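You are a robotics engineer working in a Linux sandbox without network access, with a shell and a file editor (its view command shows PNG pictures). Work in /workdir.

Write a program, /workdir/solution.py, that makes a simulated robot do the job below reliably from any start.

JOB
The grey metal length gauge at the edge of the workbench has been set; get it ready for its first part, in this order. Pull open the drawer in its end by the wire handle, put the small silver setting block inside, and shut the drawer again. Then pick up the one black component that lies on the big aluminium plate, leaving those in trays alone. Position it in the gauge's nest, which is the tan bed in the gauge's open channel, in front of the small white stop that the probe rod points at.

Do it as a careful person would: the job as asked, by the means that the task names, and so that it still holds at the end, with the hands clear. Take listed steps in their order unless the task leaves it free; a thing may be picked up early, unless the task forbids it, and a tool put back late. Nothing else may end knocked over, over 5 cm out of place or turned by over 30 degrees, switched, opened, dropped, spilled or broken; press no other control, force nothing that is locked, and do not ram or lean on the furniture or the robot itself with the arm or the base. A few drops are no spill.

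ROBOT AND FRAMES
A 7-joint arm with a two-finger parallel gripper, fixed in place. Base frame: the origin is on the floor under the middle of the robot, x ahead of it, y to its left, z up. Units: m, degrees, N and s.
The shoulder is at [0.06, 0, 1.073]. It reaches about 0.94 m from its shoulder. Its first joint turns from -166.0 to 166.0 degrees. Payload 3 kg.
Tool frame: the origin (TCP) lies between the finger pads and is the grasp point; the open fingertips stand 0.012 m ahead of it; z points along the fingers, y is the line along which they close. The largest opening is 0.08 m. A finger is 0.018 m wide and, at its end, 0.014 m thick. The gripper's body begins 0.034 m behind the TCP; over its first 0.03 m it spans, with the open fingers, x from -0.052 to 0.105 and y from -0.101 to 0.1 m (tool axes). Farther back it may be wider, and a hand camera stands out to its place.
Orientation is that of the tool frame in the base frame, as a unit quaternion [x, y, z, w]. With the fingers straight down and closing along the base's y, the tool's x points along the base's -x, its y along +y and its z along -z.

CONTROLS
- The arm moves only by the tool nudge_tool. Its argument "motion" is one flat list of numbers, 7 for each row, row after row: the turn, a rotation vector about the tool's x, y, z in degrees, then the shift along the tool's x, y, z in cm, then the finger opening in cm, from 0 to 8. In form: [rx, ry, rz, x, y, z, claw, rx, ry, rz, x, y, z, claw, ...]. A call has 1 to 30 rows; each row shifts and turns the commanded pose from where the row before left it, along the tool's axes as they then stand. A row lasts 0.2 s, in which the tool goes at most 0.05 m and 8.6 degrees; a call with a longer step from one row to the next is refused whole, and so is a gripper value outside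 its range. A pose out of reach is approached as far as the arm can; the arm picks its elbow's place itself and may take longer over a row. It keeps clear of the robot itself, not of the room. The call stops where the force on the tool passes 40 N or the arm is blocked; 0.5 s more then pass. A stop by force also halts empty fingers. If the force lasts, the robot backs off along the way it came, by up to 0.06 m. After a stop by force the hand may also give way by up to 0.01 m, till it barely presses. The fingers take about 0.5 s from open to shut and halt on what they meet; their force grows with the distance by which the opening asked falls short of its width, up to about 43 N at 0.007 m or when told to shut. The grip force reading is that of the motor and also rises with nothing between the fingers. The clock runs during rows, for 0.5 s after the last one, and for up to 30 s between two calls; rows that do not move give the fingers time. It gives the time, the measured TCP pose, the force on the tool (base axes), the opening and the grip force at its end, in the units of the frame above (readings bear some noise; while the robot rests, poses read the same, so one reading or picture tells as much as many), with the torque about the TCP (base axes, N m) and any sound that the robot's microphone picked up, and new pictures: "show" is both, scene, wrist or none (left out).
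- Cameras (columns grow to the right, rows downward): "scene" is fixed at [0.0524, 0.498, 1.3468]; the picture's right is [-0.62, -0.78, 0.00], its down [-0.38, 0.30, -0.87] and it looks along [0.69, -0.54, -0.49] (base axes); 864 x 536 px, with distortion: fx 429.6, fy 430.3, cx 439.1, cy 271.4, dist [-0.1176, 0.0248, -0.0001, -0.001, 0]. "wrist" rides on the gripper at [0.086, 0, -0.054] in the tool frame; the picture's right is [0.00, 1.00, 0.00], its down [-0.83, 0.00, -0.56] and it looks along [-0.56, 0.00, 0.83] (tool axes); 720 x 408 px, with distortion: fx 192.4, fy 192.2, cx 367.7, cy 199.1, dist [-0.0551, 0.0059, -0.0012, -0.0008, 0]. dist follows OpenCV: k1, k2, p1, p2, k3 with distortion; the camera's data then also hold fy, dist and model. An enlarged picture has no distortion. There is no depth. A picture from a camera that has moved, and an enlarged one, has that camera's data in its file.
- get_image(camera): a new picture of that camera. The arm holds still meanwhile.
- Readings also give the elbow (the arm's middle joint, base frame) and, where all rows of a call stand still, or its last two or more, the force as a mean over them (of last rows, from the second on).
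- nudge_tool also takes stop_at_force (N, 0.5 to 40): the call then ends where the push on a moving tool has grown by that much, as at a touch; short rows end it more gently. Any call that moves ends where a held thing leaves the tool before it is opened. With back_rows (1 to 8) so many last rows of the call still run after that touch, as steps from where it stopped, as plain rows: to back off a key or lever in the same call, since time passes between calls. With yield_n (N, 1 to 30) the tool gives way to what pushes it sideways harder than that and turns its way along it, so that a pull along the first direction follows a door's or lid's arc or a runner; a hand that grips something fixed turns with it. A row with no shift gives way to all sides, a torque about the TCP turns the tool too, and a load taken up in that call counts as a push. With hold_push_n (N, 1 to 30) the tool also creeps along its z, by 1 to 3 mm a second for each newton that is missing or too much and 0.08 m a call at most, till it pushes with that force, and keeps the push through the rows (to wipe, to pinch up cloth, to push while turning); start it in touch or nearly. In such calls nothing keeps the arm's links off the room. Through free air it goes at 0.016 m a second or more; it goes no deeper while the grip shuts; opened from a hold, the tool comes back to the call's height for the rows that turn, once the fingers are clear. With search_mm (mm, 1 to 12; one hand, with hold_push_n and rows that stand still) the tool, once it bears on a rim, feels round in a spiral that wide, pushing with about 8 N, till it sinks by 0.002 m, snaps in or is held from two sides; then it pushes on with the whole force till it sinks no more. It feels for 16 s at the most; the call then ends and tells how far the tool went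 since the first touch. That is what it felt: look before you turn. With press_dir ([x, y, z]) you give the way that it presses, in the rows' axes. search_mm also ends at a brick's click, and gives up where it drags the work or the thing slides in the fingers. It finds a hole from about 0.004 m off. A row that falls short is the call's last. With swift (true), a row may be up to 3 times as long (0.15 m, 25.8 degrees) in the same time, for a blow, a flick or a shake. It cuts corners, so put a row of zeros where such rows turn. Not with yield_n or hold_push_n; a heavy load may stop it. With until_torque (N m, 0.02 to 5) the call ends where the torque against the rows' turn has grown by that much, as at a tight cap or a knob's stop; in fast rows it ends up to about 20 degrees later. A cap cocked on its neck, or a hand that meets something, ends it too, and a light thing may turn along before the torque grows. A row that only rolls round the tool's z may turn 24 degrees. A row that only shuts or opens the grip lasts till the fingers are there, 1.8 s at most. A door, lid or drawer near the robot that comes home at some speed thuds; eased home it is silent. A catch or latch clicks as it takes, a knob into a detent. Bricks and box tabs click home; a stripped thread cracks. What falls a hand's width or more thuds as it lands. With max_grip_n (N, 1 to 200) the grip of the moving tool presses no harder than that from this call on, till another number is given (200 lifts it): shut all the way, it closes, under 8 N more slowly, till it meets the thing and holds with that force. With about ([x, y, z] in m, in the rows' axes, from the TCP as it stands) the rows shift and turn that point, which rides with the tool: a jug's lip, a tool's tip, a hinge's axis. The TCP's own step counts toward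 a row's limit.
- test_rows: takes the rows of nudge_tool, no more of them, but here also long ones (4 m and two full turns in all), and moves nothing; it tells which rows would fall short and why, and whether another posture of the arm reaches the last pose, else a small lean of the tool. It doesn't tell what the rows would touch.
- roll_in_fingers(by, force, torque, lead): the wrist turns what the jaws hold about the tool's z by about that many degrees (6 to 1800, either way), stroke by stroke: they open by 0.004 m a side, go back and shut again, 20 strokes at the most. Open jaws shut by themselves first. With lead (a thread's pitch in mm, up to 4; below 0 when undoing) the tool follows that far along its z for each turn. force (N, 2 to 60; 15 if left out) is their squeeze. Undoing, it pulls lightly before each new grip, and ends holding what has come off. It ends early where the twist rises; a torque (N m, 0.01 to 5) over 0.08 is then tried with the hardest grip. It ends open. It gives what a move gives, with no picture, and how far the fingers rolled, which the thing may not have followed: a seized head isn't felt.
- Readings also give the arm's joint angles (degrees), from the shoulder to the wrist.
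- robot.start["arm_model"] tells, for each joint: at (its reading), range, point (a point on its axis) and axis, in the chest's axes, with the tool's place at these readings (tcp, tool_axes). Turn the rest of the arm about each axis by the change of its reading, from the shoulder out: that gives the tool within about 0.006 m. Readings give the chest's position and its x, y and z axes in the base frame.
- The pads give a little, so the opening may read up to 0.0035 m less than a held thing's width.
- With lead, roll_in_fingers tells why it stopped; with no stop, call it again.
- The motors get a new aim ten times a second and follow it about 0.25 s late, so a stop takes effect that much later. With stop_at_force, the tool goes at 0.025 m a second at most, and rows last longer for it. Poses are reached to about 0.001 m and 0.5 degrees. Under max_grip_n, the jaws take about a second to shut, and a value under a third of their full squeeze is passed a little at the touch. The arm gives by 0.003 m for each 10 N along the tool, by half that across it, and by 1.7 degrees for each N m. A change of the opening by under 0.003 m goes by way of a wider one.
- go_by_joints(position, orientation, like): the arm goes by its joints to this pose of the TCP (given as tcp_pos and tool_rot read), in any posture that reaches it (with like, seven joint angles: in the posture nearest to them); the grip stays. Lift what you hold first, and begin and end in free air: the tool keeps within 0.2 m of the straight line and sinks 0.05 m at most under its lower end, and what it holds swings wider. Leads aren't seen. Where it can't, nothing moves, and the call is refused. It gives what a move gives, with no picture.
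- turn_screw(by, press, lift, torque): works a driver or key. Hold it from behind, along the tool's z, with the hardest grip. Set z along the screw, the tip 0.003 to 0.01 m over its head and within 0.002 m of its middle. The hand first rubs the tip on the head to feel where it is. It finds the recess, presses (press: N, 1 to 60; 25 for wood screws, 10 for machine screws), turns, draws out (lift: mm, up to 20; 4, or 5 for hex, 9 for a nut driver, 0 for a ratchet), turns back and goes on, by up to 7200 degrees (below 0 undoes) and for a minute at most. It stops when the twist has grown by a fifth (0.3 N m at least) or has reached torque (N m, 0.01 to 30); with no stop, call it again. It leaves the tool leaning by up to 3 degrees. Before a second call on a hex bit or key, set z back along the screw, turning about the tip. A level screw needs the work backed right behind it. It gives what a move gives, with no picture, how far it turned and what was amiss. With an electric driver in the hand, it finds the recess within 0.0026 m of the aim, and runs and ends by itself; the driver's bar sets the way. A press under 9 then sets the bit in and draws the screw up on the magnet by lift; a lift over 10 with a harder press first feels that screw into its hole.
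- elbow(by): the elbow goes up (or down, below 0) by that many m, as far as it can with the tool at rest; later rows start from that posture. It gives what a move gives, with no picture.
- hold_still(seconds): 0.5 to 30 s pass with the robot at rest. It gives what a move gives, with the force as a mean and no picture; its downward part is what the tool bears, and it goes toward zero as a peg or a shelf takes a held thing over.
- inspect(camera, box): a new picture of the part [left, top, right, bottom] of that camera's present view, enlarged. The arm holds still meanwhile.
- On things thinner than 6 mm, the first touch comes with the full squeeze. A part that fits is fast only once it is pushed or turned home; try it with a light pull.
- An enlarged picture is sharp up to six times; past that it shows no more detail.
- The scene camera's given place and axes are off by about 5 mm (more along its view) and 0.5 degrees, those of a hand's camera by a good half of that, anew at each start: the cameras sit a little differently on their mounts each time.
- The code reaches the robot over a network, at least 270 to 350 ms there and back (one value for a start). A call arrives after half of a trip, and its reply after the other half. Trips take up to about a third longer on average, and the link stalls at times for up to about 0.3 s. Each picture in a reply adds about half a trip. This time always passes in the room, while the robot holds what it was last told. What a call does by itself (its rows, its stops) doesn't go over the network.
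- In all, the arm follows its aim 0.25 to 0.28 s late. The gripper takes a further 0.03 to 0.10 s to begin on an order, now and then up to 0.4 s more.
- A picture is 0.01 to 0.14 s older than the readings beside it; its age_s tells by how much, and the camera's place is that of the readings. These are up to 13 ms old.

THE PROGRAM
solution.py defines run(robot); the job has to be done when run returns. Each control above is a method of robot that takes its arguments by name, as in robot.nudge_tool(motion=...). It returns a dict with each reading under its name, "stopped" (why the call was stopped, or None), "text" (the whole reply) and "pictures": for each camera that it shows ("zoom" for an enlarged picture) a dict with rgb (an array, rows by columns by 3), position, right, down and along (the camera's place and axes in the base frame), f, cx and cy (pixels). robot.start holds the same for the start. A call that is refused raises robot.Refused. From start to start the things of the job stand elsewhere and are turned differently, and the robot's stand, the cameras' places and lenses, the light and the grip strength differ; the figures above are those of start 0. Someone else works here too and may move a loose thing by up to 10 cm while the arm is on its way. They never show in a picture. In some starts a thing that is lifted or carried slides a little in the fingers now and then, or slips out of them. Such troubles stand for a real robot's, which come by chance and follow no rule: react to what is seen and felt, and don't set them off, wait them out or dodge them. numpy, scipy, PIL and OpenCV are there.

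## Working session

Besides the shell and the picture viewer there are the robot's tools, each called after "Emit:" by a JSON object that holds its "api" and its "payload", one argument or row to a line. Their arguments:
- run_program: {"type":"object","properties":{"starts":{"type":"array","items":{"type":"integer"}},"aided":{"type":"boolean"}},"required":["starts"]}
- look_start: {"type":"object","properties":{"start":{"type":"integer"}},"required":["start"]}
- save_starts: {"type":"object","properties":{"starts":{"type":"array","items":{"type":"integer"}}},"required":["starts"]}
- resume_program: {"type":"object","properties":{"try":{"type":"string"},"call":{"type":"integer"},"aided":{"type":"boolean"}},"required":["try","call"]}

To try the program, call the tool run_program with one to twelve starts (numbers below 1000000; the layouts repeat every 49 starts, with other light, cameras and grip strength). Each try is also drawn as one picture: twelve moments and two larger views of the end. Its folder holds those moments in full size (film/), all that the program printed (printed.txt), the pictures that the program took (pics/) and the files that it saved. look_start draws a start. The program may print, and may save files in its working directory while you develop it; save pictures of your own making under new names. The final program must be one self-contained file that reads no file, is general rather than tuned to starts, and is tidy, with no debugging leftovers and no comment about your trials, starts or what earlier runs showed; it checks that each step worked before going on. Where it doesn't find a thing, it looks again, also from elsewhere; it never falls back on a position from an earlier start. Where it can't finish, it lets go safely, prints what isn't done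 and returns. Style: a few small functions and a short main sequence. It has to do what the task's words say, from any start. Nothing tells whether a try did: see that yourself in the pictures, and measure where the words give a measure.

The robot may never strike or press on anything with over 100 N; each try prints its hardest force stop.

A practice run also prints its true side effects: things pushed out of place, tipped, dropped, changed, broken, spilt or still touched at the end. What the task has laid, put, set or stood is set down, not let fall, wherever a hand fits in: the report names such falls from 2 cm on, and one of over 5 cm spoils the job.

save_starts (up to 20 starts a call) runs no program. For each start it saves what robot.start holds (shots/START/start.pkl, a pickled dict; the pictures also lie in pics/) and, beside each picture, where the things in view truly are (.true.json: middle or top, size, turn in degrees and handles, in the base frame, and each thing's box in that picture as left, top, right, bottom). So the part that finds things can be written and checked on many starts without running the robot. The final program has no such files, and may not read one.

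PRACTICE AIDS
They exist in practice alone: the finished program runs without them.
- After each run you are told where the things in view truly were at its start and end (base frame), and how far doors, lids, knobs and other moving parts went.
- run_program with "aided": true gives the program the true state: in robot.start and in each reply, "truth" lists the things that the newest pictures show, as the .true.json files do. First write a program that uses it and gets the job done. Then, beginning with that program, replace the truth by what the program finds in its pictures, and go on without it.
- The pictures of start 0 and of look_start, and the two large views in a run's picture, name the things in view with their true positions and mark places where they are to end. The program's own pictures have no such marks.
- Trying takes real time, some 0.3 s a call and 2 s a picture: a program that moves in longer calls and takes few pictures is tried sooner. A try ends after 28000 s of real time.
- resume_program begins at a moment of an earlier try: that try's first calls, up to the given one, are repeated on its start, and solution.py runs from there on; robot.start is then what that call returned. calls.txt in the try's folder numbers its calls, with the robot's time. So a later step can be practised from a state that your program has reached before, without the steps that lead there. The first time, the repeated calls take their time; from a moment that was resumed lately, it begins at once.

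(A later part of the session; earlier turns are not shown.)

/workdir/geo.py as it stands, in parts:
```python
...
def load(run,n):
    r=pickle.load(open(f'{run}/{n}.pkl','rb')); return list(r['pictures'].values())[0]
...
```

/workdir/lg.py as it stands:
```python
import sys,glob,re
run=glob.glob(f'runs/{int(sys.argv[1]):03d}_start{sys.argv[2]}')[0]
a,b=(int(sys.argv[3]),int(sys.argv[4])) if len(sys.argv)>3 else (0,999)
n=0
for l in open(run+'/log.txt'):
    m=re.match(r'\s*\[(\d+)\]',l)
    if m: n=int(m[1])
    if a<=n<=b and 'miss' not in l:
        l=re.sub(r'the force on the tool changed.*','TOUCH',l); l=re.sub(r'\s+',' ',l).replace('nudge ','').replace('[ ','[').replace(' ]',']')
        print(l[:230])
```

Emit:
{"api": "run_program", "payload": {
  "starts": [1029,1030,1034,1036,1039,1040,1041,1043,1044,1045]
}}

```text
start 1029: the program ran to its end; ended at 172 s after 85 calls; force stops 0; side effects: none; picture: runs/028_start1029/film.png
truly, at the start (base frame, m): gauge drawer middle [0.554, -0.231, 0.79], slid to 0.0 (shut 0.0, open 0.15); setting block middle [0.495, -0.251, 0.837], turned -6.0 degrees; finished component middle [0.814, -0.371, 0.868], turned -36.0 degrees; gauge nest top [0.75, -0.255, 0.832], turned 0.0 degrees; steel rod middle [0.671, -0.236, 0.836], turned 0.0 degrees; thin air tube middle [0.752, -0.146, 0.821]; finished component middle [0.585, -0.346, 0.824], turned 0.0 degrees; finished component middle [0.585, -0.346, 0.807], turned 0.0 degrees; finished component middle [0.618, -0.346, 0.807], turned 1.0 degrees; finished component middle [0.552, -0.388, 0.824], turned -1.0 degrees; finished component middle [0.585, -0.389, 0.824], turned 1.0 degrees; finished component middle [0.618, -0.389, 0.824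], turned -1.0 degrees; finished component middle [0.651, -0.389, 0.824], turned 0.0 degrees; finished component middle [0.552, -0.431, 0.824], turned 1.0 degrees; finished component middle [0.585, -0.432, 0.824], turned -2.0 degrees; gauge probe middle [0.831, -0.255, 0.836], slid to -0.0 (shut 0.0, open 0.036)
truly, at the end (base frame, m): gauge drawer middle [0.554, -0.231, 0.79], slid to -0.0 (shut 0.0, open 0.15); finished component middle [0.753, -0.255, 0.835], turned -91.0 degrees; gauge nest top [0.75, -0.255, 0.832], turned 0.0 degrees; steel rod middle [0.671, -0.236, 0.836], turned 0.0 degrees; gauge probe middle [0.831, -0.255, 0.836], slid to -0.0 (shut 0.0, open 0.036); thin air tube middle [0.752, -0.146, 0.821]; long nylon shim middle [0.933, -0.258, 0.902], turned 0.0 degrees; finished component middle [0.651, -0.389, 0.824], turned 0.0 degrees; finished component middle [0.684, -0.388, 0.807], turned -1.0 degrees; finished component middle [0.618, -0.346, 0.807], turned 1.0 degrees; finished component middle [0.585, -0.346, 0.824], turned 0.0 degrees; finished component middle [0.618, -0.389, 0.824], turned -1.0 degrees; finished component middle [0.684, -0.432, 0.824], turned 1.0 degrees; finished component middle [0.585, -0.389, 0.824], turned 1.0 degrees; blister tray middle [0.618, -0.452, 0.839], turned 0.0 degrees; finished component middle [0.552, -0.388, 0.824], turned -1.0 degrees
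truly, parts that move: gauge drawer slides from 0 (shut) to 150 (open) mm: 0 at the start, 0 to 130.7 on the way, -0 at the end; gauge probe slides from 0 (shut) to 36 (open) mm: -0 at the start, -0 to -0 on the way, -0 at the end; reset button slides from 0 (shut) to 4 (open) mm: -0 at the start, -0 to -0 on the way, -0 at the end; gauge button slides from 0 (shut) to 4 (open) mm: -0 at the start, -0 to -0 on the way, -0 at the end; nip button slides from 0 (shut) to 4 (open) mm: -0 at the start, -0 to -0 on the way, -0 at the end; bench power switch turns from 0 (shut) to 90 (open) degrees: 90 at the start, 90 to 90 on the way, 90 at the end; second far bristle tips slides from 0 (shut) to 28 (open) mm: -0 at the start, -0 to -0 on the way, -0 at the end

start 1030: the program ran to its end; ended at 179 s after 85 calls; force stops 0; side effects: none; picture: runs/028_start1030/film.png
truly, at the start (base frame, m): gauge drawer middle [0.59, 0.263, 0.79], slid to 0.0 (shut 0.0, open 0.15); setting block middle [0.52, 0.286, 0.837], turned -13.0 degrees; finished component middle [0.912, 0.253, 0.868], turned 135.0 degrees; gauge nest top [0.746, 0.385, 0.832], turned 45.0 degrees; bench power switch middle [0.482, -0.179, 0.84], turned to 90.0 degrees (shut 0.0, open 90.0); nip button middle [0.519, -0.141, 0.837], slid to -0.0 (shut 0.0, open 0.004); gauge button middle [0.554, -0.106, 0.837], slid to -0.0 (shut 0.0, open 0.004); reset button middle [0.589, -0.072, 0.837], slid to -0.0 (shut 0.0, open 0.004); parts scale middle [0.389, -0.318, 0.789], turned 45.0 degrees; ink pad middle [0.598, -0.237, 0.788], turned 45.0 degrees; parts scale tare button middle [0.489, -0.34, 0.799], slid to -0.0 (shut 0.0, open 0.002); raw component middle [0.702, -0.118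, 0.787], turned 48.0 degrees; raw component middle [0.732, -0.075, 0.787], turned 45.0 degrees; raw component middle [0.739, -0.155, 0.787], turned 52.0 degrees; parts tray middle [0.753, -0.095, 0.786], turned 45.0 degrees; finished component middle [0.7, 0.151, 0.824], turned 44.0 degrees
truly, at the end (base frame, m): gauge drawer middle [0.59, 0.263, 0.79], slid to 0.0 (shut 0.0, open 0.15); finished component middle [0.746, 0.387, 0.835], turned 135.0 degrees; gauge nest top [0.746, 0.385, 0.832], turned 45.0 degrees; steel rod middle [0.676, 0.343, 0.836], turned 45.0 degrees; gauge probe middle [0.803, 0.443, 0.836], slid to -0.0 (shut 0.0, open 0.036); nylon shim middle [0.832, 0.524, 0.902], turned 45.0 degrees; thin air tube middle [0.67, 0.464, 0.821]; nylon shim middle [0.839, 0.531, 0.902], turned 45.0 degrees; long nylon shim middle [0.877, 0.513, 0.902], turned 45.0 degrees; finished component middle [0.771, 0.221, 0.824], turned 45.0 degrees; finished component middle [0.793, 0.244, 0.807], turned 44.0 degrees; finished component middle [0.716, 0.228, 0.807], turned 46.0 degrees; finished component middle [0.693, 0.205, 0.824], turned 45.0 degrees; finished component middle [0.747, 0.197, 0.824], turned 44.0 degrees; finished component middle [0.824, 0.213, 0.824], turned 46.0 degrees; finished component middle [0.693, 0.204, 0.807], turned 45.0 degrees
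truly, parts that move: gauge drawer slides from 0 (shut) to 150 (open) mm: 0 at the start, 0 to 129.4 on the way, 0 at the end; bench power switch turns from 0 (shut) to 90 (open) degrees: 90 at the start, 90 to 90 on the way, 90 at the end; nip button slides from 0 (shut) to 4 (open) mm: -0 at the start, -0 to -0 on the way, -0 at the end; gauge button slides from 0 (shut) to 4 (open) mm: -0 at the start, -0 to -0 on the way, -0 at the end; reset button slides from 0 (shut) to 4 (open) mm: -0 at the start, -0 to -0 on the way, -0 at the end; parts scale tare button slides from 0 (shut) to 2 (open) mm: -0 at the start, -0 to -0 on the way, -0 at the end; gauge probe slides from 0 (shut) to 36 (open) mm: -0 at the start, -0 to -0 on the way, -0 at the end; second far bristle tips slides from 0 (shut) to 28 (open) mm: -0 at the start, -0 to -0 on the way, -0 at the end

start 1034: the program ran to its end; ended at 242 s after 119 calls; force stops 0; side effects: none; picture: runs/028_start1034/film.png
truly, at the start (base frame, m): gauge drawer middle [0.591, 0.263, 0.79], slid to 0.0 (shut 0.0, open 0.15); setting block middle [0.621, 0.252, 0.837], turned 100.0 degrees; finished component middle [0.887, 0.375, 0.868], turned 7.0 degrees; gauge nest top [0.746, 0.385, 0.832], turned 45.0 degrees; nip button middle [0.519, -0.142, 0.837], slid to -0.0 (shut 0.0, open 0.004); gauge button middle [0.554, -0.106, 0.837], slid to -0.0 (shut 0.0, open 0.004); bench power switch middle [0.482, -0.179, 0.84], turned to 90.0 degrees (shut 0.0, open 90.0); reset button middle [0.589, -0.072, 0.837], slid to -0.0 (shut 0.0, open 0.004); finished component middle [0.7, 0.151, 0.824], turned 44.0 degrees; finished component middle [0.731, 0.12, 0.824], turned 46.0 degrees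; raw component middle [0.702, -0.118, 0.787], turned 48.0 degrees; parts scale middle [0.389, -0.318, 0.789], turned 45.0 degrees; finished component middle [0.761, 0.091, 0.841], turned 44.0 degrees; ink pad middle [0.598, -0.237, 0.788], turned 45.0 degrees; finished component middle [0.693, 0.205, 0.824], turned 45.0 degrees
truly, at the end (base frame, m): gauge drawer middle [0.591, 0.263, 0.79], slid to -0.0 (shut 0.0, open 0.15); finished component middle [0.746, 0.386, 0.835], turned -44.0 degrees; gauge nest top [0.746, 0.385, 0.832], turned 45.0 degrees; steel rod middle [0.676, 0.343, 0.836], turned 45.0 degrees; gauge probe middle [0.803, 0.443, 0.836], slid to -0.0 (shut 0.0, open 0.036); nylon shim middle [0.832, 0.524, 0.902], turned 45.0 degrees; thin air tube middle [0.67, 0.464, 0.821]; nylon shim middle [0.839, 0.531, 0.902], turned 45.0 degrees; long nylon shim middle [0.877, 0.512, 0.902], turned 45.0 degrees; finished component middle [0.771, 0.221, 0.824], turned 45.0 degrees; finished component middle [0.793, 0.244, 0.807], turned 44.0 degrees; finished component middle [0.716, 0.228, 0.807], turned 46.0 degrees; finished component middle [0.693, 0.205, 0.824], turned 45.0 degrees; finished component middle [0.747, 0.197, 0.824], turned 44.0 degrees; finished component middle [0.824, 0.213, 0.824], turned 46.0 degrees; finished component middle [0.693, 0.204, 0.807], turned 45.0 degrees
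truly, parts that move: gauge drawer slides from 0 (shut) to 150 (open) mm: 0 at the start, 0 to 131.1 on the way, -0 at the end; nip button slides from 0 (shut) to 4 (open) mm: -0 at the start, -0 to -0 on the way, -0 at the end; gauge button slides from 0 (shut) to 4 (open) mm: -0 at the start, -0 to -0 on the way, -0 at the end; bench power switch turns from 0 (shut) to 90 (open) degrees: 90 at the start, 90 to 90 on the way, 90 at the end; reset button slides from 0 (shut) to 4 (open) mm: -0 at the start, -0 to -0 on the way, -0 at the end; gauge probe slides from 0 (shut) to 36 (open) mm: -0 at the start, -0 to -0 on the way, -0 at the end; second far bristle tips slides from 0 (shut) to 28 (open) mm: -0 at the start, -0 to -0 on the way, -0 at the end

start 1036: the program ran to its end; ended at 245 s after 111 calls; force stops 0; side effects: none; picture: runs/028_start1036/film.png
truly, at the start (base frame, m): gauge drawer middle [0.481, 0.354, 0.79], slid to 0.0 (shut 0.0, open 0.15); setting block middle [0.505, 0.289, 0.837], turned -91.0 degrees; finished component middle [0.732, 0.542, 0.868], turned 62.0 degrees; gauge nest top [0.505, 0.55, 0.832], turned 90.0 degrees; nip button middle [0.717, 0.017, 0.837], slid to -0.0 (shut 0.0, open 0.004); gauge button middle [0.717, 0.067, 0.837], slid to -0.0 (shut 0.0, open 0.004); bench power switch middle [0.717, -0.036, 0.84], turned to 90.0 degrees (shut 0.0, open 90.0); reset button middle [0.717, 0.116, 0.837], slid to -0.0 (shut 0.0, open 0.004)
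truly, at the end (base frame, m): gauge drawer middle [0.481, 0.354, 0.79], slid to -0.0 (shut 0.0, open 0.15); finished component middle [0.505, 0.551, 0.835], turned 0.0 degrees; gauge nest top [0.505, 0.55, 0.832], turned 90.0 degrees; steel rod middle [0.485, 0.471, 0.836], turned 90.0 degrees; gauge probe middle [0.505, 0.631, 0.836], slid to -0.0 (shut 0.0, open 0.036); thin air tube middle [0.396, 0.552, 0.821]; long nylon shim middle [0.508, 0.733, 0.902], turned 90.0 degrees; finished component middle [0.639, 0.451, 0.824], turned 90.0 degrees; finished component middle [0.638, 0.484, 0.807], turned 89.0 degrees; finished component middle [0.596, 0.418, 0.807], turned 91.0 degrees; finished component middle [0.596, 0.385, 0.824], turned 90.0 degrees; finished component middle [0.639, 0.418, 0.824], turned 89.0 degrees; finished component middle [0.682, 0.484, 0.824], turned 91.0 degrees; finished component middle [0.596, 0.385, 0.807], turned 90.0 degrees; finished component middle [0.639, 0.385, 0.824], turned 91.0 degrees; blister tray middle [0.702, 0.418, 0.839], turned 90.0 degrees
truly, parts that move: gauge drawer slides from 0 (shut) to 150 (open) mm: 0 at the start, 0 to 130.7 on the way, -0 at the end; nip button slides from 0 (shut) to 4 (open) mm: -0 at the start, -0 to -0 on the way, -0 at the end; gauge button slides from 0 (shut) to 4 (open) mm: -0 at the start, -0 to -0 on the way, -0 at the end; bench power switch turns from 0 (shut) to 90 (open) degrees: 90 at the start, 90 to 90 on the way, 90 at the end; reset button slides from 0 (shut) to 4 (open) mm: -0 at the start, -0 to -0 on the way, -0 at the end; gauge probe slides from 0 (shut) to 36 (open) mm: -0 at the start, -0 to -0 on the way, -0 at the end; second far bristle tips slides from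 0 (shut) to 28 (open) mm: -0 at the start, -0 to -0 on the way, -0 at the end; far nipper jaw turns from 0 (shut) to 7 (open) degrees: 7 at the start, 7 to 7 on the way, 7 at the end

start 1039: the program ran to its end; ended at 186 s after 98 calls; force stops 0; side effects: none; picture: runs/028_start1039/film.png
truly, at the start (base frame, m): gauge drawer middle [0.604, -0.181, 0.79], slid to 0.0 (shut 0.0, open 0.15); setting block middle [0.542, -0.128, 0.837], turned 47.0 degrees; finished component middle [0.888, -0.337, 0.868], turned -143.0 degrees; gauge nest top [0.8, -0.205, 0.832], turned 0.0 degrees; bench power switch middle [0.214, -0.417, 0.84], turned to 90.0 degrees (shut 0.0, open 90.0); nip button middle [0.267, -0.417, 0.837], slid to -0.0 (shut 0.0, open 0.004); gauge button middle [0.317, -0.417, 0.837], slid to -0.0 (shut 0.0, open 0.004); reset button middle [0.366, -0.417, 0.837], slid to -0.0 (shut 0.0, open 0.004); ink pad middle [0.255, -0.54, 0.788], turned 0.0 degrees; parts scale tare button middle [0.105, -0.536, 0.799], slid to -0.0 (shut 0.0, open 0.002); parts scale middle [0.05, -0.45, 0.789], turned 0.0 degrees; raw component middle [0.413, -0.53, 0.787], turned 3.0 degrees; raw component middle [0.465, -0.52, 0.787], turned 0.0 degrees; raw component middle [0.413, -0.582, 0.787], turned 7.0 degrees; parts tray middle [0.465, -0.55, 0.786], turned 0.0 degrees; raw component middle [0.465, -0.582, 0.787], turned 1.0 degrees
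truly, at the end (base frame, m): gauge drawer middle [0.604, -0.181, 0.79], slid to -0.0 (shut 0.0, open 0.15); finished component middle [0.802, -0.205, 0.835], turned -89.0 degrees; gauge nest top [0.8, -0.205, 0.832], turned 0.0 degrees; steel rod middle [0.721, -0.186, 0.836], turned 0.0 degrees; gauge probe middle [0.881, -0.205, 0.836], slid to -0.0 (shut 0.0, open 0.036); thin air tube middle [0.802, -0.096, 0.821]; long nylon shim middle [0.983, -0.208, 0.902], turned 0.0 degrees; finished component middle [0.701, -0.339, 0.824], turned 0.0 degrees; finished component middle [0.734, -0.338, 0.807], turned -1.0 degrees; finished component middle [0.668, -0.296, 0.807], turned 1.0 degrees; finished component middle [0.635, -0.296, 0.824], turned 0.0 degrees; finished component middle [0.668, -0.339, 0.824], turned -1.0 degrees; finished component middle [0.734, -0.382, 0.824], turned 1.0 degrees; finished component middle [0.635, -0.339, 0.824], turned 1.0 degrees; blister tray middle [0.668, -0.402, 0.839], turned 0.0 degrees; finished component middle [0.602, -0.338, 0.824], turned -1.0 degrees
truly, parts that move: gauge drawer slides from 0 (shut) to 150 (open) mm: 0 at the start, 0 to 129.7 on the way, -0 at the end; bench power switch turns from 0 (shut) to 90 (open) degrees: 90 at the start, 90 to 90 on the way, 90 at the end; nip button slides from 0 (shut) to 4 (open) mm: -0 at the start, -0 to -0 on the way, -0 at the end; gauge button slides from 0 (shut) to 4 (open) mm: -0 at the start, -0 to -0 on the way, -0 at the end; reset button slides from 0 (shut) to 4 (open) mm: -0 at the start, -0 to -0 on the way, -0 at the end; parts scale tare button slides from 0 (shut) to 2 (open) mm: -0 at the start, -0 to -0 on the way, -0 at the end; gauge probe slides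 from 0 (shut) to 36 (open) mm: -0 at the start, -0 to -0 on the way, -0 at the end; second far bristle tips slides from 0 (shut) to 28 (open) mm: -0 at the start, -0 to -0 on the way, -0 at the end

start 1040: the program ran to its end; ended at 140 s after 70 calls; force stops 0; side effects: none; picture: runs/028_start1040/film.png
truly, at the start (base frame, m): gauge drawer middle [0.181, 0.504, 0.79], slid to 0.0 (shut 0.0, open 0.15); setting block middle [0.117, 0.569, 0.837], turned -123.0 degrees; finished component middle [0.299, 0.692, 0.868], turned -37.0 degrees; gauge nest top [0.205, 0.7, 0.832], turned 90.0 degrees; steel rod middle [0.185, 0.621, 0.836], turned 90.0 degrees; finished component middle [0.296, 0.535, 0.824], turned 90.0 degrees; finished component middle [0.296, 0.535, 0.807], turned 90.0 degrees; finished component middle [0.338, 0.502, 0.824], turned 89.0 degrees; finished component middle [0.339, 0.535, 0.824], turned 91.0 degrees; finished component middle [0.296, 0.568, 0.807], turned 91.0 degrees; finished component middle [0.339, 0.568, 0.824], turned 89.0 degrees; finished component middle [0.339, 0.601, 0.824], turned 90.0 degrees; finished component middle [0.381, 0.502, 0.824], turned 91.0 degrees; thin air tube middle [0.096, 0.702, 0.821]; finished component middle [0.382, 0.535, 0.824], turned 88.0 degrees; blister tray middle [0.402, 0.568, 0.839], turned 90.0 degrees
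truly, at the end (base frame, m): gauge drawer middle [0.181, 0.504, 0.79], slid to -0.0 (shut 0.0, open 0.15); finished component middle [0.206, 0.701, 0.835], turned 0.0 degrees; gauge nest top [0.205, 0.7, 0.832], turned 90.0 degrees; steel rod middle [0.185, 0.621, 0.836], turned 90.0 degrees; gauge probe middle [0.205, 0.781, 0.836], slid to -0.0 (shut 0.0, open 0.036); thin air tube middle [0.096, 0.702, 0.821]; long nylon shim middle [0.208, 0.883, 0.902], turned 90.0 degrees; finished component middle [0.339, 0.601, 0.824], turned 90.0 degrees; finished component middle [0.338, 0.634, 0.807], turned 89.0 degrees; finished component middle [0.296, 0.568, 0.807], turned 91.0 degrees; finished component middle [0.296, 0.535, 0.824], turned 90.0 degrees; finished component middle [0.339, 0.568, 0.824], turned 89.0 degrees; finished component middle [0.382, 0.634, 0.824], turned 91.0 degrees; finished component middle [0.339, 0.535, 0.824], turned 91.0 degrees; blister tray middle [0.402, 0.568, 0.839], turned 90.0 degrees; finished component middle [0.338, 0.502, 0.824], turned 89.0 degrees
truly, parts that move: gauge drawer slides from 0 (shut) to 150 (open) mm: 0 at the start, 0 to 130 on the way, -0 at the end; reset button slides from 0 (shut) to 4 (open) mm: -0 at the start, -0 to -0 on the way, -0 at the end; gauge button slides from 0 (shut) to 4 (open) mm: -0 at the start, -0 to -0 on the way, -0 at the end; nip button slides from 0 (shut) to 4 (open) mm: -0 at the start, -0 to -0 on the way, -0 at the end; bench power switch turns from 0 (shut) to 90 (open) degrees: 90 at the start, 90 to 90 on the way, 90 at the end; gauge probe slides from 0 (shut) to 36 (open) mm: -0 at the start, -0 to -0 on the way, -0 at the end; second far bristle tips slides from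 0 (shut) to 28 (open) mm: -0 at the start, -0 to -0 on the way, -0 at the end

start 1041: the program ran to its end; ended at 207 s after 97 calls; force stops 0; side effects: none; picture: runs/028_start1041/film.png
truly, at the start (base frame, m): gauge drawer middle [0.193, -0.59, 0.79], slid to 0.0 (shut 0.0, open 0.15); setting block middle [0.258, -0.565, 0.837], turned -32.0 degrees; gauge drawer tray top [0.183, -0.581, 0.778], turned -45.0 degrees; finished component middle [0.323, -0.878, 0.868], turned 89.0 degrees; gauge nest top [0.315, -0.746, 0.832], turned -45.0 degrees; steel rod middle [0.273, -0.676, 0.836], turned -45.0 degrees; thin air tube middle [0.393, -0.67, 0.821]; finished component middle [0.134, -0.693, 0.824], turned -45.0 degrees
truly, at the end (base frame, m): gauge drawer middle [0.193, -0.59, 0.79], slid to -0.0 (shut 0.0, open 0.15); finished component middle [0.317, -0.747, 0.835], turned 46.0 degrees; gauge nest top [0.315, -0.746, 0.832], turned -45.0 degrees; steel rod middle [0.273, -0.676, 0.836], turned -45.0 degrees; gauge probe middle [0.372, -0.803, 0.836], slid to -0.0 (shut 0.0, open 0.036); thin air tube middle [0.393, -0.67, 0.821]; long nylon shim middle [0.442, -0.877, 0.902], turned -45.0 degrees; finished component middle [0.15, -0.771, 0.824], turned -45.0 degrees; finished component middle [0.174, -0.793, 0.807], turned -46.0 degrees; finished component middle [0.157, -0.716, 0.807], turned -44.0 degrees; finished component middle [0.134, -0.693, 0.824], turned -45.0 degrees; finished component middle [0.127, -0.747, 0.824], turned -46.0 degrees; finished component middle [0.143, -0.824, 0.824], turned -44.0 degrees; finished component middle [0.134, -0.693, 0.807], turned -45.0 degrees; finished component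 middle [0.103, -0.724, 0.824], turned -44.0 degrees; blister tray middle [0.082, -0.793, 0.839], turned -45.0 degrees
truly, parts that move: gauge drawer slides from 0 (shut) to 150 (open) mm: 0 at the start, 0 to 130.9 on the way, -0 at the end; reset button slides from 0 (shut) to 4 (open) mm: -0 at the start, -0 to -0 on the way, -0 at the end; gauge button slides from 0 (shut) to 4 (open) mm: -0 at the start, -0 to -0 on the way, -0 at the end; nip button slides from 0 (shut) to 4 (open) mm: -0 at the start, -0 to -0 on the way, -0 at the end; bench power switch turns from 0 (shut) to 90 (open) degrees: 90 at the start, 90 to 90 on the way, 90 at the end; gauge probe slides from 0 (shut) to 36 (open) mm: -0 at the start, -0 to -0 on the way, -0 at the end; second far bristle tips slides from 0 (shut) to 28 (open) mm: -0 at the start, -0 to -0 on the way, -0 at the end

start 1043: the program ran to its end; ended at 204 s after 101 calls; force stops 0; side effects: none; picture: runs/028_start1043/film.png
truly, at the start (base frame, m): gauge drawer middle [0.181, 0.554, 0.79], slid to 0.0 (shut 0.0, open 0.15); setting block middle [0.184, 0.498, 0.837], turned -63.0 degrees; finished component middle [0.455, 0.758, 0.868], turned 57.0 degrees; gauge nest top [0.205, 0.75, 0.832], turned 90.0 degrees; nip button middle [0.417, 0.217, 0.837], slid to -0.0 (shut 0.0, open 0.004); bench power switch middle [0.417, 0.165, 0.84], turned to 90.0 degrees (shut 0.0, open 90.0); gauge button middle [0.417, 0.267, 0.837], slid to -0.0 (shut 0.0, open 0.004); reset button middle [0.417, 0.316, 0.837], slid to -0.0 (shut 0.0, open 0.004); ink pad middle [0.54, 0.205, 0.788], turned 90.0 degrees; parts scale tare button middle [0.536, 0.055, 0.799], slid to -0.0 (shut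 0.0, open 0.002); raw component middle [0.53, 0.363, 0.787], turned 93.0 degrees; raw component middle [0.582, 0.363, 0.787], turned 97.0 degrees; parts scale middle [0.45, 0.0, 0.789], turned 90.0 degrees; raw component middle [0.52, 0.415, 0.787], turned 90.0 degrees; parts tray middle [0.55, 0.415, 0.786], turned 90.0 degrees; raw component middle [0.582, 0.415, 0.787], turned 91.0 degrees
truly, at the end (base frame, m): gauge drawer middle [0.181, 0.554, 0.79], slid to 0.0 (shut 0.0, open 0.15); finished component middle [0.205, 0.749, 0.835], turned 0.0 degrees; gauge nest top [0.205, 0.75, 0.832], turned 90.0 degrees; steel rod middle [0.185, 0.671, 0.836], turned 90.0 degrees; gauge probe middle [0.205, 0.831, 0.836], slid to -0.0 (shut 0.0, open 0.036); nylon shim middle [0.168, 0.909, 0.902], turned 90.0 degrees; thin air tube middle [0.095, 0.752, 0.821]; nylon shim middle [0.168, 0.919, 0.902], turned 90.0 degrees; long nylon shim middle [0.207, 0.933, 0.902], turned 90.0 degrees; finished component middle [0.339, 0.651, 0.824], turned 90.0 degrees; finished component middle [0.338, 0.684, 0.807], turned 89.0 degrees; finished component middle [0.295, 0.618, 0.807], turned 91.0 degrees; finished component middle [0.338, 0.618, 0.824], turned 89.0 degrees; finished component middle [0.382, 0.684, 0.824], turned 91.0 degrees; blister tray middle [0.402, 0.619, 0.839], turned 90.0 degrees; blister tray middle [0.403, 0.618, 0.822], turned 90.0 degrees
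truly, parts that move: gauge drawer slides from 0 (shut) to 150 (open) mm: 0 at the start, 0 to 132.1 on the way, 0 at the end; nip button slides from 0 (shut) to 4 (open) mm: -0 at the start, -0 to -0 on the way, -0 at the end; bench power switch turns from 0 (shut) to 90 (open) degrees: 90 at the start, 90 to 90 on the way, 90 at the end; gauge button slides from 0 (shut) to 4 (open) mm: -0 at the start, -0 to -0 on the way, -0 at the end; reset button slides from 0 (shut) to 4 (open) mm: -0 at the start, -0 to -0 on the way, -0 at the end; parts scale tare button slides from 0 (shut) to 2 (open) mm: -0 at the start, -0 to -0 on the way, -0 at the end; gauge probe slides from 0 (shut) to 36 (open) mm: -0 at the start, -0 to -0 on the way, -0 at the end; second far bristle tips slides from 0 (shut) to 28 (open) mm: -0 at the start, -0 to -0 on the way, -0 at the end

start 1044: the program ran to its end; ended at 194 s after 94 calls; force stops 1, the hardest at 40 N; side effects: setting block tipped; setting block was dropped, not set down; picture: runs/028_start1044/film.png
truly, at the start (base frame, m): gauge drawer middle [0.331, 0.504, 0.79], slid to 0.0 (shut 0.0, open 0.15); setting block middle [0.366, 0.47, 0.837], turned 154.0 degrees; gauge drawer tray top [0.331, 0.49, 0.778], turned 90.0 degrees; finished component middle [0.453, 0.794, 0.868], turned -104.0 degrees; gauge nest top [0.355, 0.7, 0.832], turned 90.0 degrees; reset button middle [0.567, 0.266, 0.837], slid to -0.0 (shut 0.0, open 0.004); gauge button middle [0.567, 0.217, 0.837], slid to -0.0 (shut 0.0, open 0.004); nip button middle [0.567, 0.167, 0.837], slid to -0.0 (shut 0.0, open 0.004); bench power switch middle [0.567, 0.115, 0.84], turned to 90.0 degrees (shut 0.0, open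 90.0); finished component middle [0.488, 0.502, 0.824], turned 89.0 degrees; finished component middle [0.531, 0.502, 0.824], turned 91.0 degrees; finished component middle [0.574, 0.503, 0.841], turned 89.0 degrees; finished component middle [0.445, 0.535, 0.824], turned 90.0 degrees; finished component middle [0.488, 0.535, 0.824], turned 91.0 degrees; raw component middle [0.68, 0.313, 0.787], turned 93.0 degrees; finished component middle [0.445, 0.535, 0.807], turned 90.0 degrees
truly, at the end (base frame, m): gauge drawer middle [0.331, 0.504, 0.79], slid to -0.0 (shut 0.0, open 0.15); finished component middle [0.354, 0.699, 0.835], turned -179.0 degrees; gauge nest top [0.355, 0.7, 0.832], turned 90.0 degrees; steel rod middle [0.335, 0.621, 0.836], turned 90.0 degrees; gauge probe middle [0.355, 0.781, 0.836], slid to -0.0 (shut 0.0, open 0.036); thin air tube middle [0.245, 0.702, 0.821]; finished component middle [0.489, 0.601, 0.824], turned 90.0 degrees; finished component middle [0.488, 0.634, 0.807], turned 89.0 degrees; finished component middle [0.445, 0.568, 0.807], turned 91.0 degrees; finished component middle [0.445, 0.535, 0.824], turned 90.0 degrees; finished component middle [0.488, 0.568, 0.824], turned 89.0 degrees; finished component middle [0.532, 0.634, 0.824], turned 91.0 degrees; finished component middle [0.445, 0.535, 0.807], turned 90.0 degrees; blister tray middle [0.552, 0.569, 0.839], turned 90.0 degrees; finished component middle [0.488, 0.502, 0.824], turned 89.0 degrees; blister tray middle [0.553, 0.568, 0.822], turned 90.0 degrees
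truly, parts that move: gauge drawer slides from 0 (shut) to 150 (open) mm: 0 at the start, 0 to 129.4 on the way, -0 at the end; reset button slides from 0 (shut) to 4 (open) mm: -0 at the start, -0 to -0 on the way, -0 at the end; gauge button slides from 0 (shut) to 4 (open) mm: -0 at the start, -0 to -0 on the way, -0 at the end; nip button slides from 0 (shut) to 4 (open) mm: -0 at the start, -0 to -0 on the way, -0 at the end; bench power switch turns from 0 (shut) to 90 (open) degrees: 90 at the start, 90 to 90 on the way, 90 at the end; gauge probe slides from 0 (shut) to 36 (open) mm: -0 at the start, -0 to -0 on the way, -0 at the end; second far bristle tips slides from 0 (shut) to 28 (open) mm: -0 at the start, -0 to -0 on the way, -0 at the end

start 1045: the program ran to its end; ended at 199 s after 109 calls; force stops 0; side effects: none; picture: runs/028_start1045/film.png
truly, at the start (base frame, m): gauge drawer middle [0.131, 0.504, 0.79], slid to 0.0 (shut 0.0, open 0.15); setting block middle [0.157, 0.568, 0.837], turned -117.0 degrees; gauge drawer tray top [0.131, 0.49, 0.778], turned 90.0 degrees; finished component middle [0.415, 0.727, 0.868], turned -173.0 degrees; gauge nest top [0.155, 0.7, 0.832], turned 90.0 degrees; first far bristle tips middle [0.454, 0.55, 0.928], slid to -0.0 (shut 0.0, open 0.028); second left bristle tips middle [0.482, 0.535, 0.928], slid to -0.0 (shut 0.0, open 0.028); second far bristle tips middle [0.448, 0.581, 0.928], slid to -0.0 (shut 0.0, open 0.028); finished component middle [0.374, 0.503, 0.841], turned 89.0 degrees; far nipper jaw middle [0.483, 0.582, 0.951], turned to 7.0 degrees (shut 0.0, open 7.0); first far bristle tuft middle [0.454, 0.55, 0.895], turned to -0.0 degrees (shut 0.0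, open 50.0); finished component middle [0.288, 0.502, 0.824], turned 89.0 degrees; near nipper jaw middle [0.493, 0.582, 0.951], turned to 7.0 degrees (shut 0.0, open 7.0); finished component middle [0.331, 0.502, 0.824], turned 91.0 degrees; first left bristle tips middle [0.517, 0.531, 0.928], slid to -0.0 (shut 0.0, open 0.028); second left bristle tuft middle [0.482, 0.535, 0.896], turned to 0.0 degrees (shut 0.0, open 50.0)
truly, at the end (base frame, m): finished component middle [0.155, 0.701, 0.835], turned 179.0 degrees; gauge nest top [0.155, 0.7, 0.832], turned 90.0 degrees; steel rod middle [0.135, 0.621, 0.836], turned 90.0 degrees; gauge probe middle [0.155, 0.781, 0.836], slid to -0.0 (shut 0.0, open 0.036); nylon shim middle [0.118, 0.859, 0.902], turned 90.0 degrees; thin air tube middle [0.045, 0.702, 0.821]; nylon shim middle [0.118, 0.869, 0.902], turned 90.0 degrees; long nylon shim middle [0.157, 0.883, 0.902], turned 90.0 degrees; finished component middle [0.289, 0.601, 0.824], turned 90.0 degrees; finished component middle [0.288, 0.634, 0.807], turned 89.0 degrees; finished component middle [0.245, 0.568, 0.807], turned 91.0 degrees; finished component middle [0.288, 0.568, 0.824], turned 89.0 degrees; finished component middle [0.332, 0.634, 0.824], turned 91.0 degrees; blister tray middle [0.352, 0.569, 0.839], turned 90.0 degrees; finished component middle [0.288, 0.502, 0.824], turned 89.0 degrees; blister tray middle [0.353, 0.568, 0.822], turned 90.0 degrees
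truly, parts that move: gauge drawer slides from 0 (shut) to 150 (open) mm: 0 at the start, 0 to 130 on the way, -0 at the end; first far bristle tips slides from 0 (shut) to 28 (open) mm: -0 at the start, -0 to -0 on the way, -0 at the end; second left bristle tips slides from 0 (shut) to 28 (open) mm: -0 at the start, -0 to -0 on the way, -0 at the end; second far bristle tips slides from 0 (shut) to 28 (open) mm: -0 at the start, -0 to -0 on the way, -0 at the end; far nipper jaw turns from 0 (shut) to 7 (open) degrees: 7 at the start, 7 to 7 on the way, 7 at the end; first far bristle tuft turns from 0 (shut) to 50 (open) degrees: -0 at the start, -0 to -0 on the way, -0 at the end; near nipper jaw turns from 0 (shut) to 7 (open) degrees: 7 at the start, 7 to 7 on the way, 7 at the end; first left bristle tips slides from 0 (shut) to 28 (open) mm: -0 at the start, -0 to -0 on the way, -0 at the end
```

```bash
cd /workdir; python3 sm.py 28; python3 lg.py 28 1044 10 45 | cut -c1-260
```

```text
028_start1029 B(-255,4.0,174).88 B(-256,4.0,174).90 T.63 bed0.05 C(64,-116,232).82 C(64,-116,233).99 g-37,15,0,38 C(-12,-100,180).92 C(-12,-100,180).00 g0,0,0,36 C(3,0.0,180).85 
028_start1030 B(-230,89,123).94 B(-230,89,122).85 T.57 bed-1.15 C(24,-212,360).67 C(23,-211,360).82 g-16,35,-4,40 C(-10,-100,357).86 C(-10,-100,355).98 g-5,5,0,36 C(1,0.8,360).85 
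028_start1034 B(-184,-5.8,55).90 B(-183,-6,55).89 !![29]r 15: SLIP t62 [-331.6   24.    24.8  T.09 B(-247,23,4).86 B(-247,23,4).89 T.52 bed-0.50 C(92,-108,229).73 C(92,-107,232).00 g159,-39,0,0 C(55,-129,230).78 C(56,-129,231).94 g-39,30,0,38 C(-12,-98,180).88 C(-12,-98,180).98 g0,5,0,36 C(1,0.5,180).82 
028_start1036 B(-261,0.0,-2).85 B(-262,0.2,-1).91 T.67 bed-0.50 C(-9,-227,246).82 C-.09 C(46,-258,242).70 C(44,-262,244).97 g120,-45,0,0 C(31,-222,247).76 C(32,-222,240).91 g-30,35,-4,38 C(-14,-101,180).93 C(-13,-101,180).96 g0,0,0,36 C(0,0.8,180).88 
028_start1039 B(-258,77,47).92 B(-258,77,47).91 T.52 bed-0.75 C(86,-132,127).88 C(87,-132,126).98 g-46,30,4,38 C(-9,-100,178).93 C(-9,-100,180).00 g0,5,0,36 C(1,2.0,180).91 C(1,2.0,180).94 g-16,0,0,0 C(2,0.5,180).86 
028_start1040 B(-132,88,146).85 B(-131,88,147).83 T.55 bed-0.50 C(-9,-94,142).93 C(-8,-94,142).98 g-38,0,0,36 C(0,-0.5,180).82 
028_start1041 B(-168,88,14).92 B(-169,88,13).95 T.53 bed0.30 C(100,-87,44).86 C-.24 C(26,-128,49).90 C(26,-128,48).96 g-42,25,0,38 C(-13,-100,0).95 C(-13,-100,0).97 g0,10,0,36 C(3,1.2,360).92 
028_start1043 B(-252,21,27).89 B(-252,20,27).90 T.49 bed-0.30 C(7,-249,239).83 C(8,-249,234).99 g-60,25,0,45 C(16,-275,190).78 C(18,-278,191).00 g101,-45,0,38 C(-12,-98,180).97 C(-12,-98,180).00 g-0,0,0,36 C(-1,0.0,180).88 
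028_start1044 B(-230,-11,64).90 B(-230,-11,64).83 !![29]r 24: the force on the tool passed its limit at 40 N (the readings are from after the stop T.45 bed-0.30 C(94,-98,79).82 C(94,-97,79).94 g-26,27,0,0 C(61,-122,79).83 C(60,-123,72).95 g-18,20,0,38 C(-12,-100,0).93 C(-12,-100,0).99 g0,5,0,36 C(-2,1.2,360).89 
028_start1045 B(-133,-1.8,153).82 B(-132,-1.8,153).81 T.47 bed-0.05 C(27,-261,5).66 C(26,-260,8).98 g8,5,0,36 C(0,1.2,356).85 C(0,2.2,361).86 g-8,0,0,0 C(0,-2.0,360).81 C(0,-1.8,360).85 g-8,0,0,0 C(1,-1.5,365).84 C(1,-1.8,361).82 g-8,0,0,0 C(1,-0.5,360).83 
miss std [0.87 0.89 1.  ] 99% [2.4 2.5 2.9]
 [10] t21 [-278.3 24.4 164.2] [-64.8 -26.5 46.4] F [0.2 0.6 0.1] w13.2/0 [36 3 5 132 57 68 -6] 
 [11] t23 [-278.6 25.1 36.] [-64.8 -27.1 46.] F [-0.3 -0.6 -0.2] w13.2/0 [36 19 7 131 63 58 -19] 
 [12] t24 [-313.8 25.1 1.] [-64.9 -26.9 46.] F [0.7 -0.1 -0.6] w13.2/0 [36 22 4 134 64 58 -25] 
 [13] t28 [-303.4 24. -11.7] [-65.5 -27. 45.9] F [1.1 -1.4 -0.7] w13.0/0 [37 24 5 132 65 56 -26] 
 [14] t30 [-303. 24.2 -11.4] [-65.5 -27. 45.9] F [-0.4 -1.2 2.8] w7.7/20 [37 24 5 132 65 56 -26] 
 [15] t33 [-432.5 24. -11.6] [-65.4 -26.9 46.] F [-2.1 1.1 5.] w7.7/20 [28 17 -1 144 58 61 -35] 
 [16] t35 [-432.2 24. -10.8] [-65.4 -26.9 46.] F [0.4 2.1 2.6] w14.2/1 [28 17 -1 144 58 61 -35] 
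 [17] t36 [-443.2 22.7 -0.4] [-65.7 -26.6 45.5] F [0.3 -0.8 -0.3] w13.7/0 [28 15 -2 145 56 61 -34] 
 [18] t37 [-409.1 22.5 35.] [-65.7 -26.7 45.4] F [0.7 0.4 -0.4] w13.7/0 [30 10 0 144 56 63 -28] 
 [19] t39 [-303.6 23.9 163.9] [-65.1 -27.1 45.8] F [0.6 -0.6 0.] w13.7/0 [34 1 5 134 56 69 -7] 
 [20] t43 [-180.8 24.4 164.8] [0.1 0. 0.2] F [0.6 0.3 -0.9] w79.9/0 [48 11 15 116 -3 53 -25] 
 [21] pic 5 search 
 coarse 0.90 [-230. -11. 1.] 
 locate setting block [-272 -88 -52 102 1] (array([-230.2, -11. , 1.]), 64, 0.86) 
 [22] t48 [-230.1 -11.2 165.3] [-116. 0.1 0.5] F [-0.5 0.7 -0.2] w31.1/0 [51 7 6 122 -1 51 84] 
 [23] t49 [-230.6 -9.7 67.5] [-115.8 0.1 -0.2] F [0. 0.3 1.1] w31.1/0 [54 16 3 125 -1 39 84] 
 [24] pic 6 relocate 
 coarse 0.83 [-230.25 -11. 1.] 
 locate setting block [-242. -218. -23. 1. 1.] (array([-230., -11., 1.]), 64, 0.83) 
 [25] t51 [-230.2 -10.6 24.3] [-116.3 -0.4 -0.1] F [-0.3 -0.2 0.4] w31.1/0 [54 21 3 125 -1 34 84] 
 [26] t55 [-229.9 -11.4 13.3] [-116.4 0.1 0.2] F [0.1 -0.1 -0.5] w31.1/0 [55 23 2 125 -2 32 84] stopped in row 15: TOUCH 
 [27] t56 [-230.5 -10.8 17.] [-116.4 0.1 0.2] F [0.4 -0.1 -0.6] w31.1/0 [54 22 2 126 -2 32 84] 
 [28] t58 [-230.4 -10.9 17.] [-116.4 0.1 0.2] F [-0.1 0.1 -0.6] w19.2/23 [54 22 2 126 -2 32 84] 
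 [29] t63 [-339. 25.9 -20.6] [0.3 -0.3 0.2] F [0.3 -0.6 0.2] w0.5/0 [30 16 20 146 -17 20 -25] stopped in row 24: the force on the tool passed its limit at 40 N (the readings are from after the stop); the commanded pose is now the 
 [30] t64 [-338.9 25.2 -8.7] [0.4 -0.3 0.] F [0.3 -0.9 -0.8] w0.4/0 [29 14 22 146 -15 21 -26] 
 [31] t66 [-339.4 25.8 34.9] [0.3 -0.4 0.1] F [0. -0.3 -0.6] w0.4/0 [26 7 26 147 -6 28 -32] 
 [32] t67 [-338.3 27.1 164.6] [0.4 -0.4 0.2] F [0.6 -0.4 -0.4] w0.4/0 [27 -12 26 142 7 49 -42] 
 [33] t69 [-298.8 24.5 164.8] [-0.2 0.1 -0.1] F [0.5 -0.1 0.5] w79.8/0 [27 -6 29 137 4 49 -36] 
 [34] t70 [-298.3 24.2 98.9] [0.1 -0.2 0.] F [0.2 -0.3 0.6] w79.8/0 [27 2 29 140 -2 39 -33] 
 [35] pic 7 tray_filled 
 TRAY 0.45 
 [36] t72 [-298.2 25.4 165.1] [0.1 -0.2 0.] F [-0.9 -0.7 -0.6] w79.8/0 [27 -6 29 136 4 49 -37] 
 [37] t76 [-278.8 23.7 164.7] [-65. -26.8 46.3] F [-0.4 0.2 0.3] w69.5/0 [19 4 23 132 56 67 -5] 
 [38] t78 [-277.8 23.6 51.9] [-64.7 -26.6 46.] F [0.4 -0.6 0.4] w69.5/0 [20 19 24 132 58 55 -15] 
 [39] t79 [-400.2 26.8 49.5] [-65.8 -26.8 45.8] F [-0.2 0.2 -0.2] w69.5/0 [12 8 18 145 55 61 -24] 
 [40] t80 [-423. 26.3 24.1] [-65.1 -26.9 45.8] F [0.7 0.9 0.7] w69.5/0 [11 12 17 146 53 60 -28] 
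 [41] t82 [-422. 25.2 8.4] [-64.8 -27.2 46.2] F [0. 0. 0.] w69.5/0 [11 15 17 144 53 59 -30] 
 [42] t87 [-298.3 24.8 5.8] [-65. -26.5 45.9] F [-0.8 -1.8 -1.2] w70.0/1 [19 24 23 133 58 52 -21] 
 [43] t93 [-276.2 24.3 5.2] [-65. -26.5 45.9] F [0.3 -2. -0.8] w70.1/1 [21 26 24 130 58 50 -19] stopped in row 26: TOUCH 
 [44] t94 [-291.1 25.1 6.1] [-65.1 -26.9 45.7] F [-0.2 -0.4 0.5] w69.7/0 [20 24 23 132 58 51 -20] 
 [45] t96 [-291.8 25.5 164.6] [-65.2 -26.9 45.5] F [0.2 0.4 0.6] w69.7/0 [17 2 24 133 56 68 -6] 
```

View /workdir/runs/028_start1044/film.png

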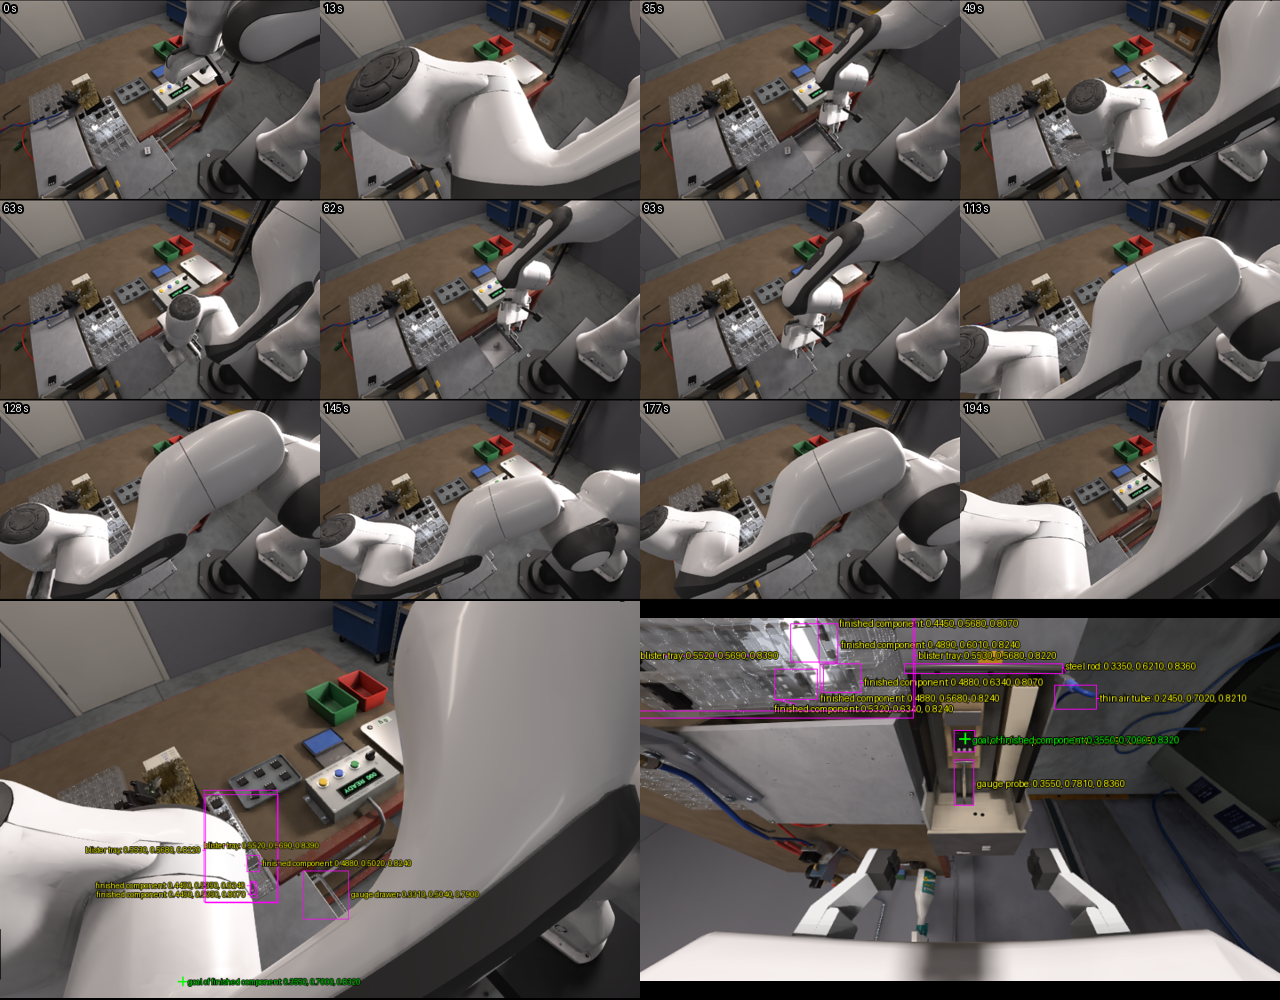

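```bash
cd /workdir; python3 sm.py 23 26 27 28 | grep -o -E '^[0-9]+_start[0-9]+ B.{0,200}' | grep -E 'B[^T]*(SLIP|force)' | cut -c1-220; python3 - <<'E'
import pickle,cv2,numpy as np
ims=[]
for r,k in (('028_start1044',7),('028_start1045',7)):
    d=pickle.load(open(f'runs/{r}/p{k:02d}.pkl','rb')); ims.append(cv2.imdecode(d['png'],1)[...,::-1])
cv2.imwrite('v/a.png',np.vstack(ims)); print(ims[0].shape)
E
cat src/x_dropb.py; tail -5 runs/028_start1044/printed.txt; sed -n 25,36p runs/028_start1044/calls.txt | cut -c1-400
```

```text
023_start1057 B(-206,-9,151).86 B(-206,-8,151).84 B(-338,26,0).73 C(85,-201,48).65 C(85,-200,30).98 g30,20,0,36 !![65]r 5: SLIP t130 [-0.6 -3.7 57.6  C(-1,-7,349).78 Not done: put the component in the nest. Reason: 
026_start1042 B(-257,74,137).92 B(-258,74,137).87 !![30]r 2: SLIP t61 [-257.6   71.2   24.5  T.09 B(-258,74,136).92 B(-258,74,136).87 T.69 C(71,-248,308).78 C(72,-248,305).00 g-55,15,-4,36 !![87]r 2: SLIP t175 [ 0.8
026_start1054 B(-225,33,7).88 B(-226,33,7).90 !![31]r 4: SLIP t61 [-337.    25.7   25.4  T.56 C(111,-139,79).74 C(110,-139,76).96 g-14,25,0,38 C(-11,-100,0).91 C(-11,-100,0).96 g0,0,0,36 C(-0,0.8,360).86 
027_start1058 B(-113,27,110).89 B-.32 B(-136,78,108).90 B(-135,79,108).89 !![37]r 14: SLIP t72 [-247.8   26.2   22.6  T.12 B(-202,48,153).93 B(-202,48,152).90 T.53 bed-0.75 C(-8,-194,270).87 C(-8,-194,270).90 g0,35,
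027_start1061 B(-201,35,104).88 B(-201,35,104).91 !![29]r 15: SLIP t61 [-268.1   25.    25.5  T.06 B(-237,26,161).89 B-.11 B(-152,-12,163).88 B(-152,-12,163).89 T.57 bed0.30 C(129,-235,200).60 C(130,-233,207).96 g-6
027_start1065 B(-240,58,140).89 B(-240,60,140).89 !![29]r 11: SLIP t60 [-266.1   24.    25.1  T.09 B(-250,39,166).89 B(-250,40,165).90 T.55 bed-1.75 C(-5,-175,0).86 C(-6,-175,360).99 g-0,15,0,36 C(-2,0.2,360).88 
028_start1034 B(-184,-5.8,55).90 B(-183,-6,55).89 !![29]r 15: SLIP t62 [-331.6   24.    24.8  T.09 B(-247,23,4).86 B(-247,23,4).89 T.52 bed-0.50 C(92,-108,229).73 C(92,-107,232).00 g159,-39,0,0 C(55,-129,230).78 C(5
028_start1044 B(-230,-11,64).90 B(-230,-11,64).83 !![29]r 24: the force on the tool passed its limit at 40 N (the readings are from after the stop T.45 bed-0.30 C(94,-98,79).82 C(94,-97,79).94 g-26,27,0,0 C(61,-122,
(411, 720, 3)

import random
def _run(robot):
    arm = Arm(robot)
    find_gauge(arm)
    out = open_drawer(arm)
    rnd = random.Random(int(abs(robot.start['pictures']['scene']['position'][0]) * 1e6))
    X = rnd.uniform(-292, -272)
    global plan_block
    pb = plan_block
    def once(arm, spot, tray):
        m = pb(arm, spot, tray); w = m.way[:2] + [np.r_[X, m.way[1][1:]]]
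        return m._replace(way=w)
    spot = search(arm, BLOCK, [(COVER, over_cover(0))])
    m = once(arm, spot, np.array([-340, 25, -54])); come_down(arm, m); carry(arm, BLOCK, m)
    log('DROP', X, 'w', arm.width()); print('DROP', X); arm.fingers(34); arm.rise()
    tray = np.array([-210 - out, 25, -54])
    try:
        print(search(arm, BLOCK, [(around(tray, 52), [tray[0] + 40, 25, 100, 0, 0, 0]), (COVER, over_cover(0))]))
    except NotDone as e: print(e)
25 51.1 s nudge_tool
26 54.9 s nudge_tool
27 55.9 s nudge_tool
28 57.5 s nudge_tool
29 63.3 s nudge_tool
30 64.3 s nudge_tool
31 65.5 s nudge_tool
32 67.1 s nudge_tool
33 68.8 s nudge_tool
34 70.1 s nudge_tool
35 70.4 s inspect
36 71.8 s nudge_tool
```

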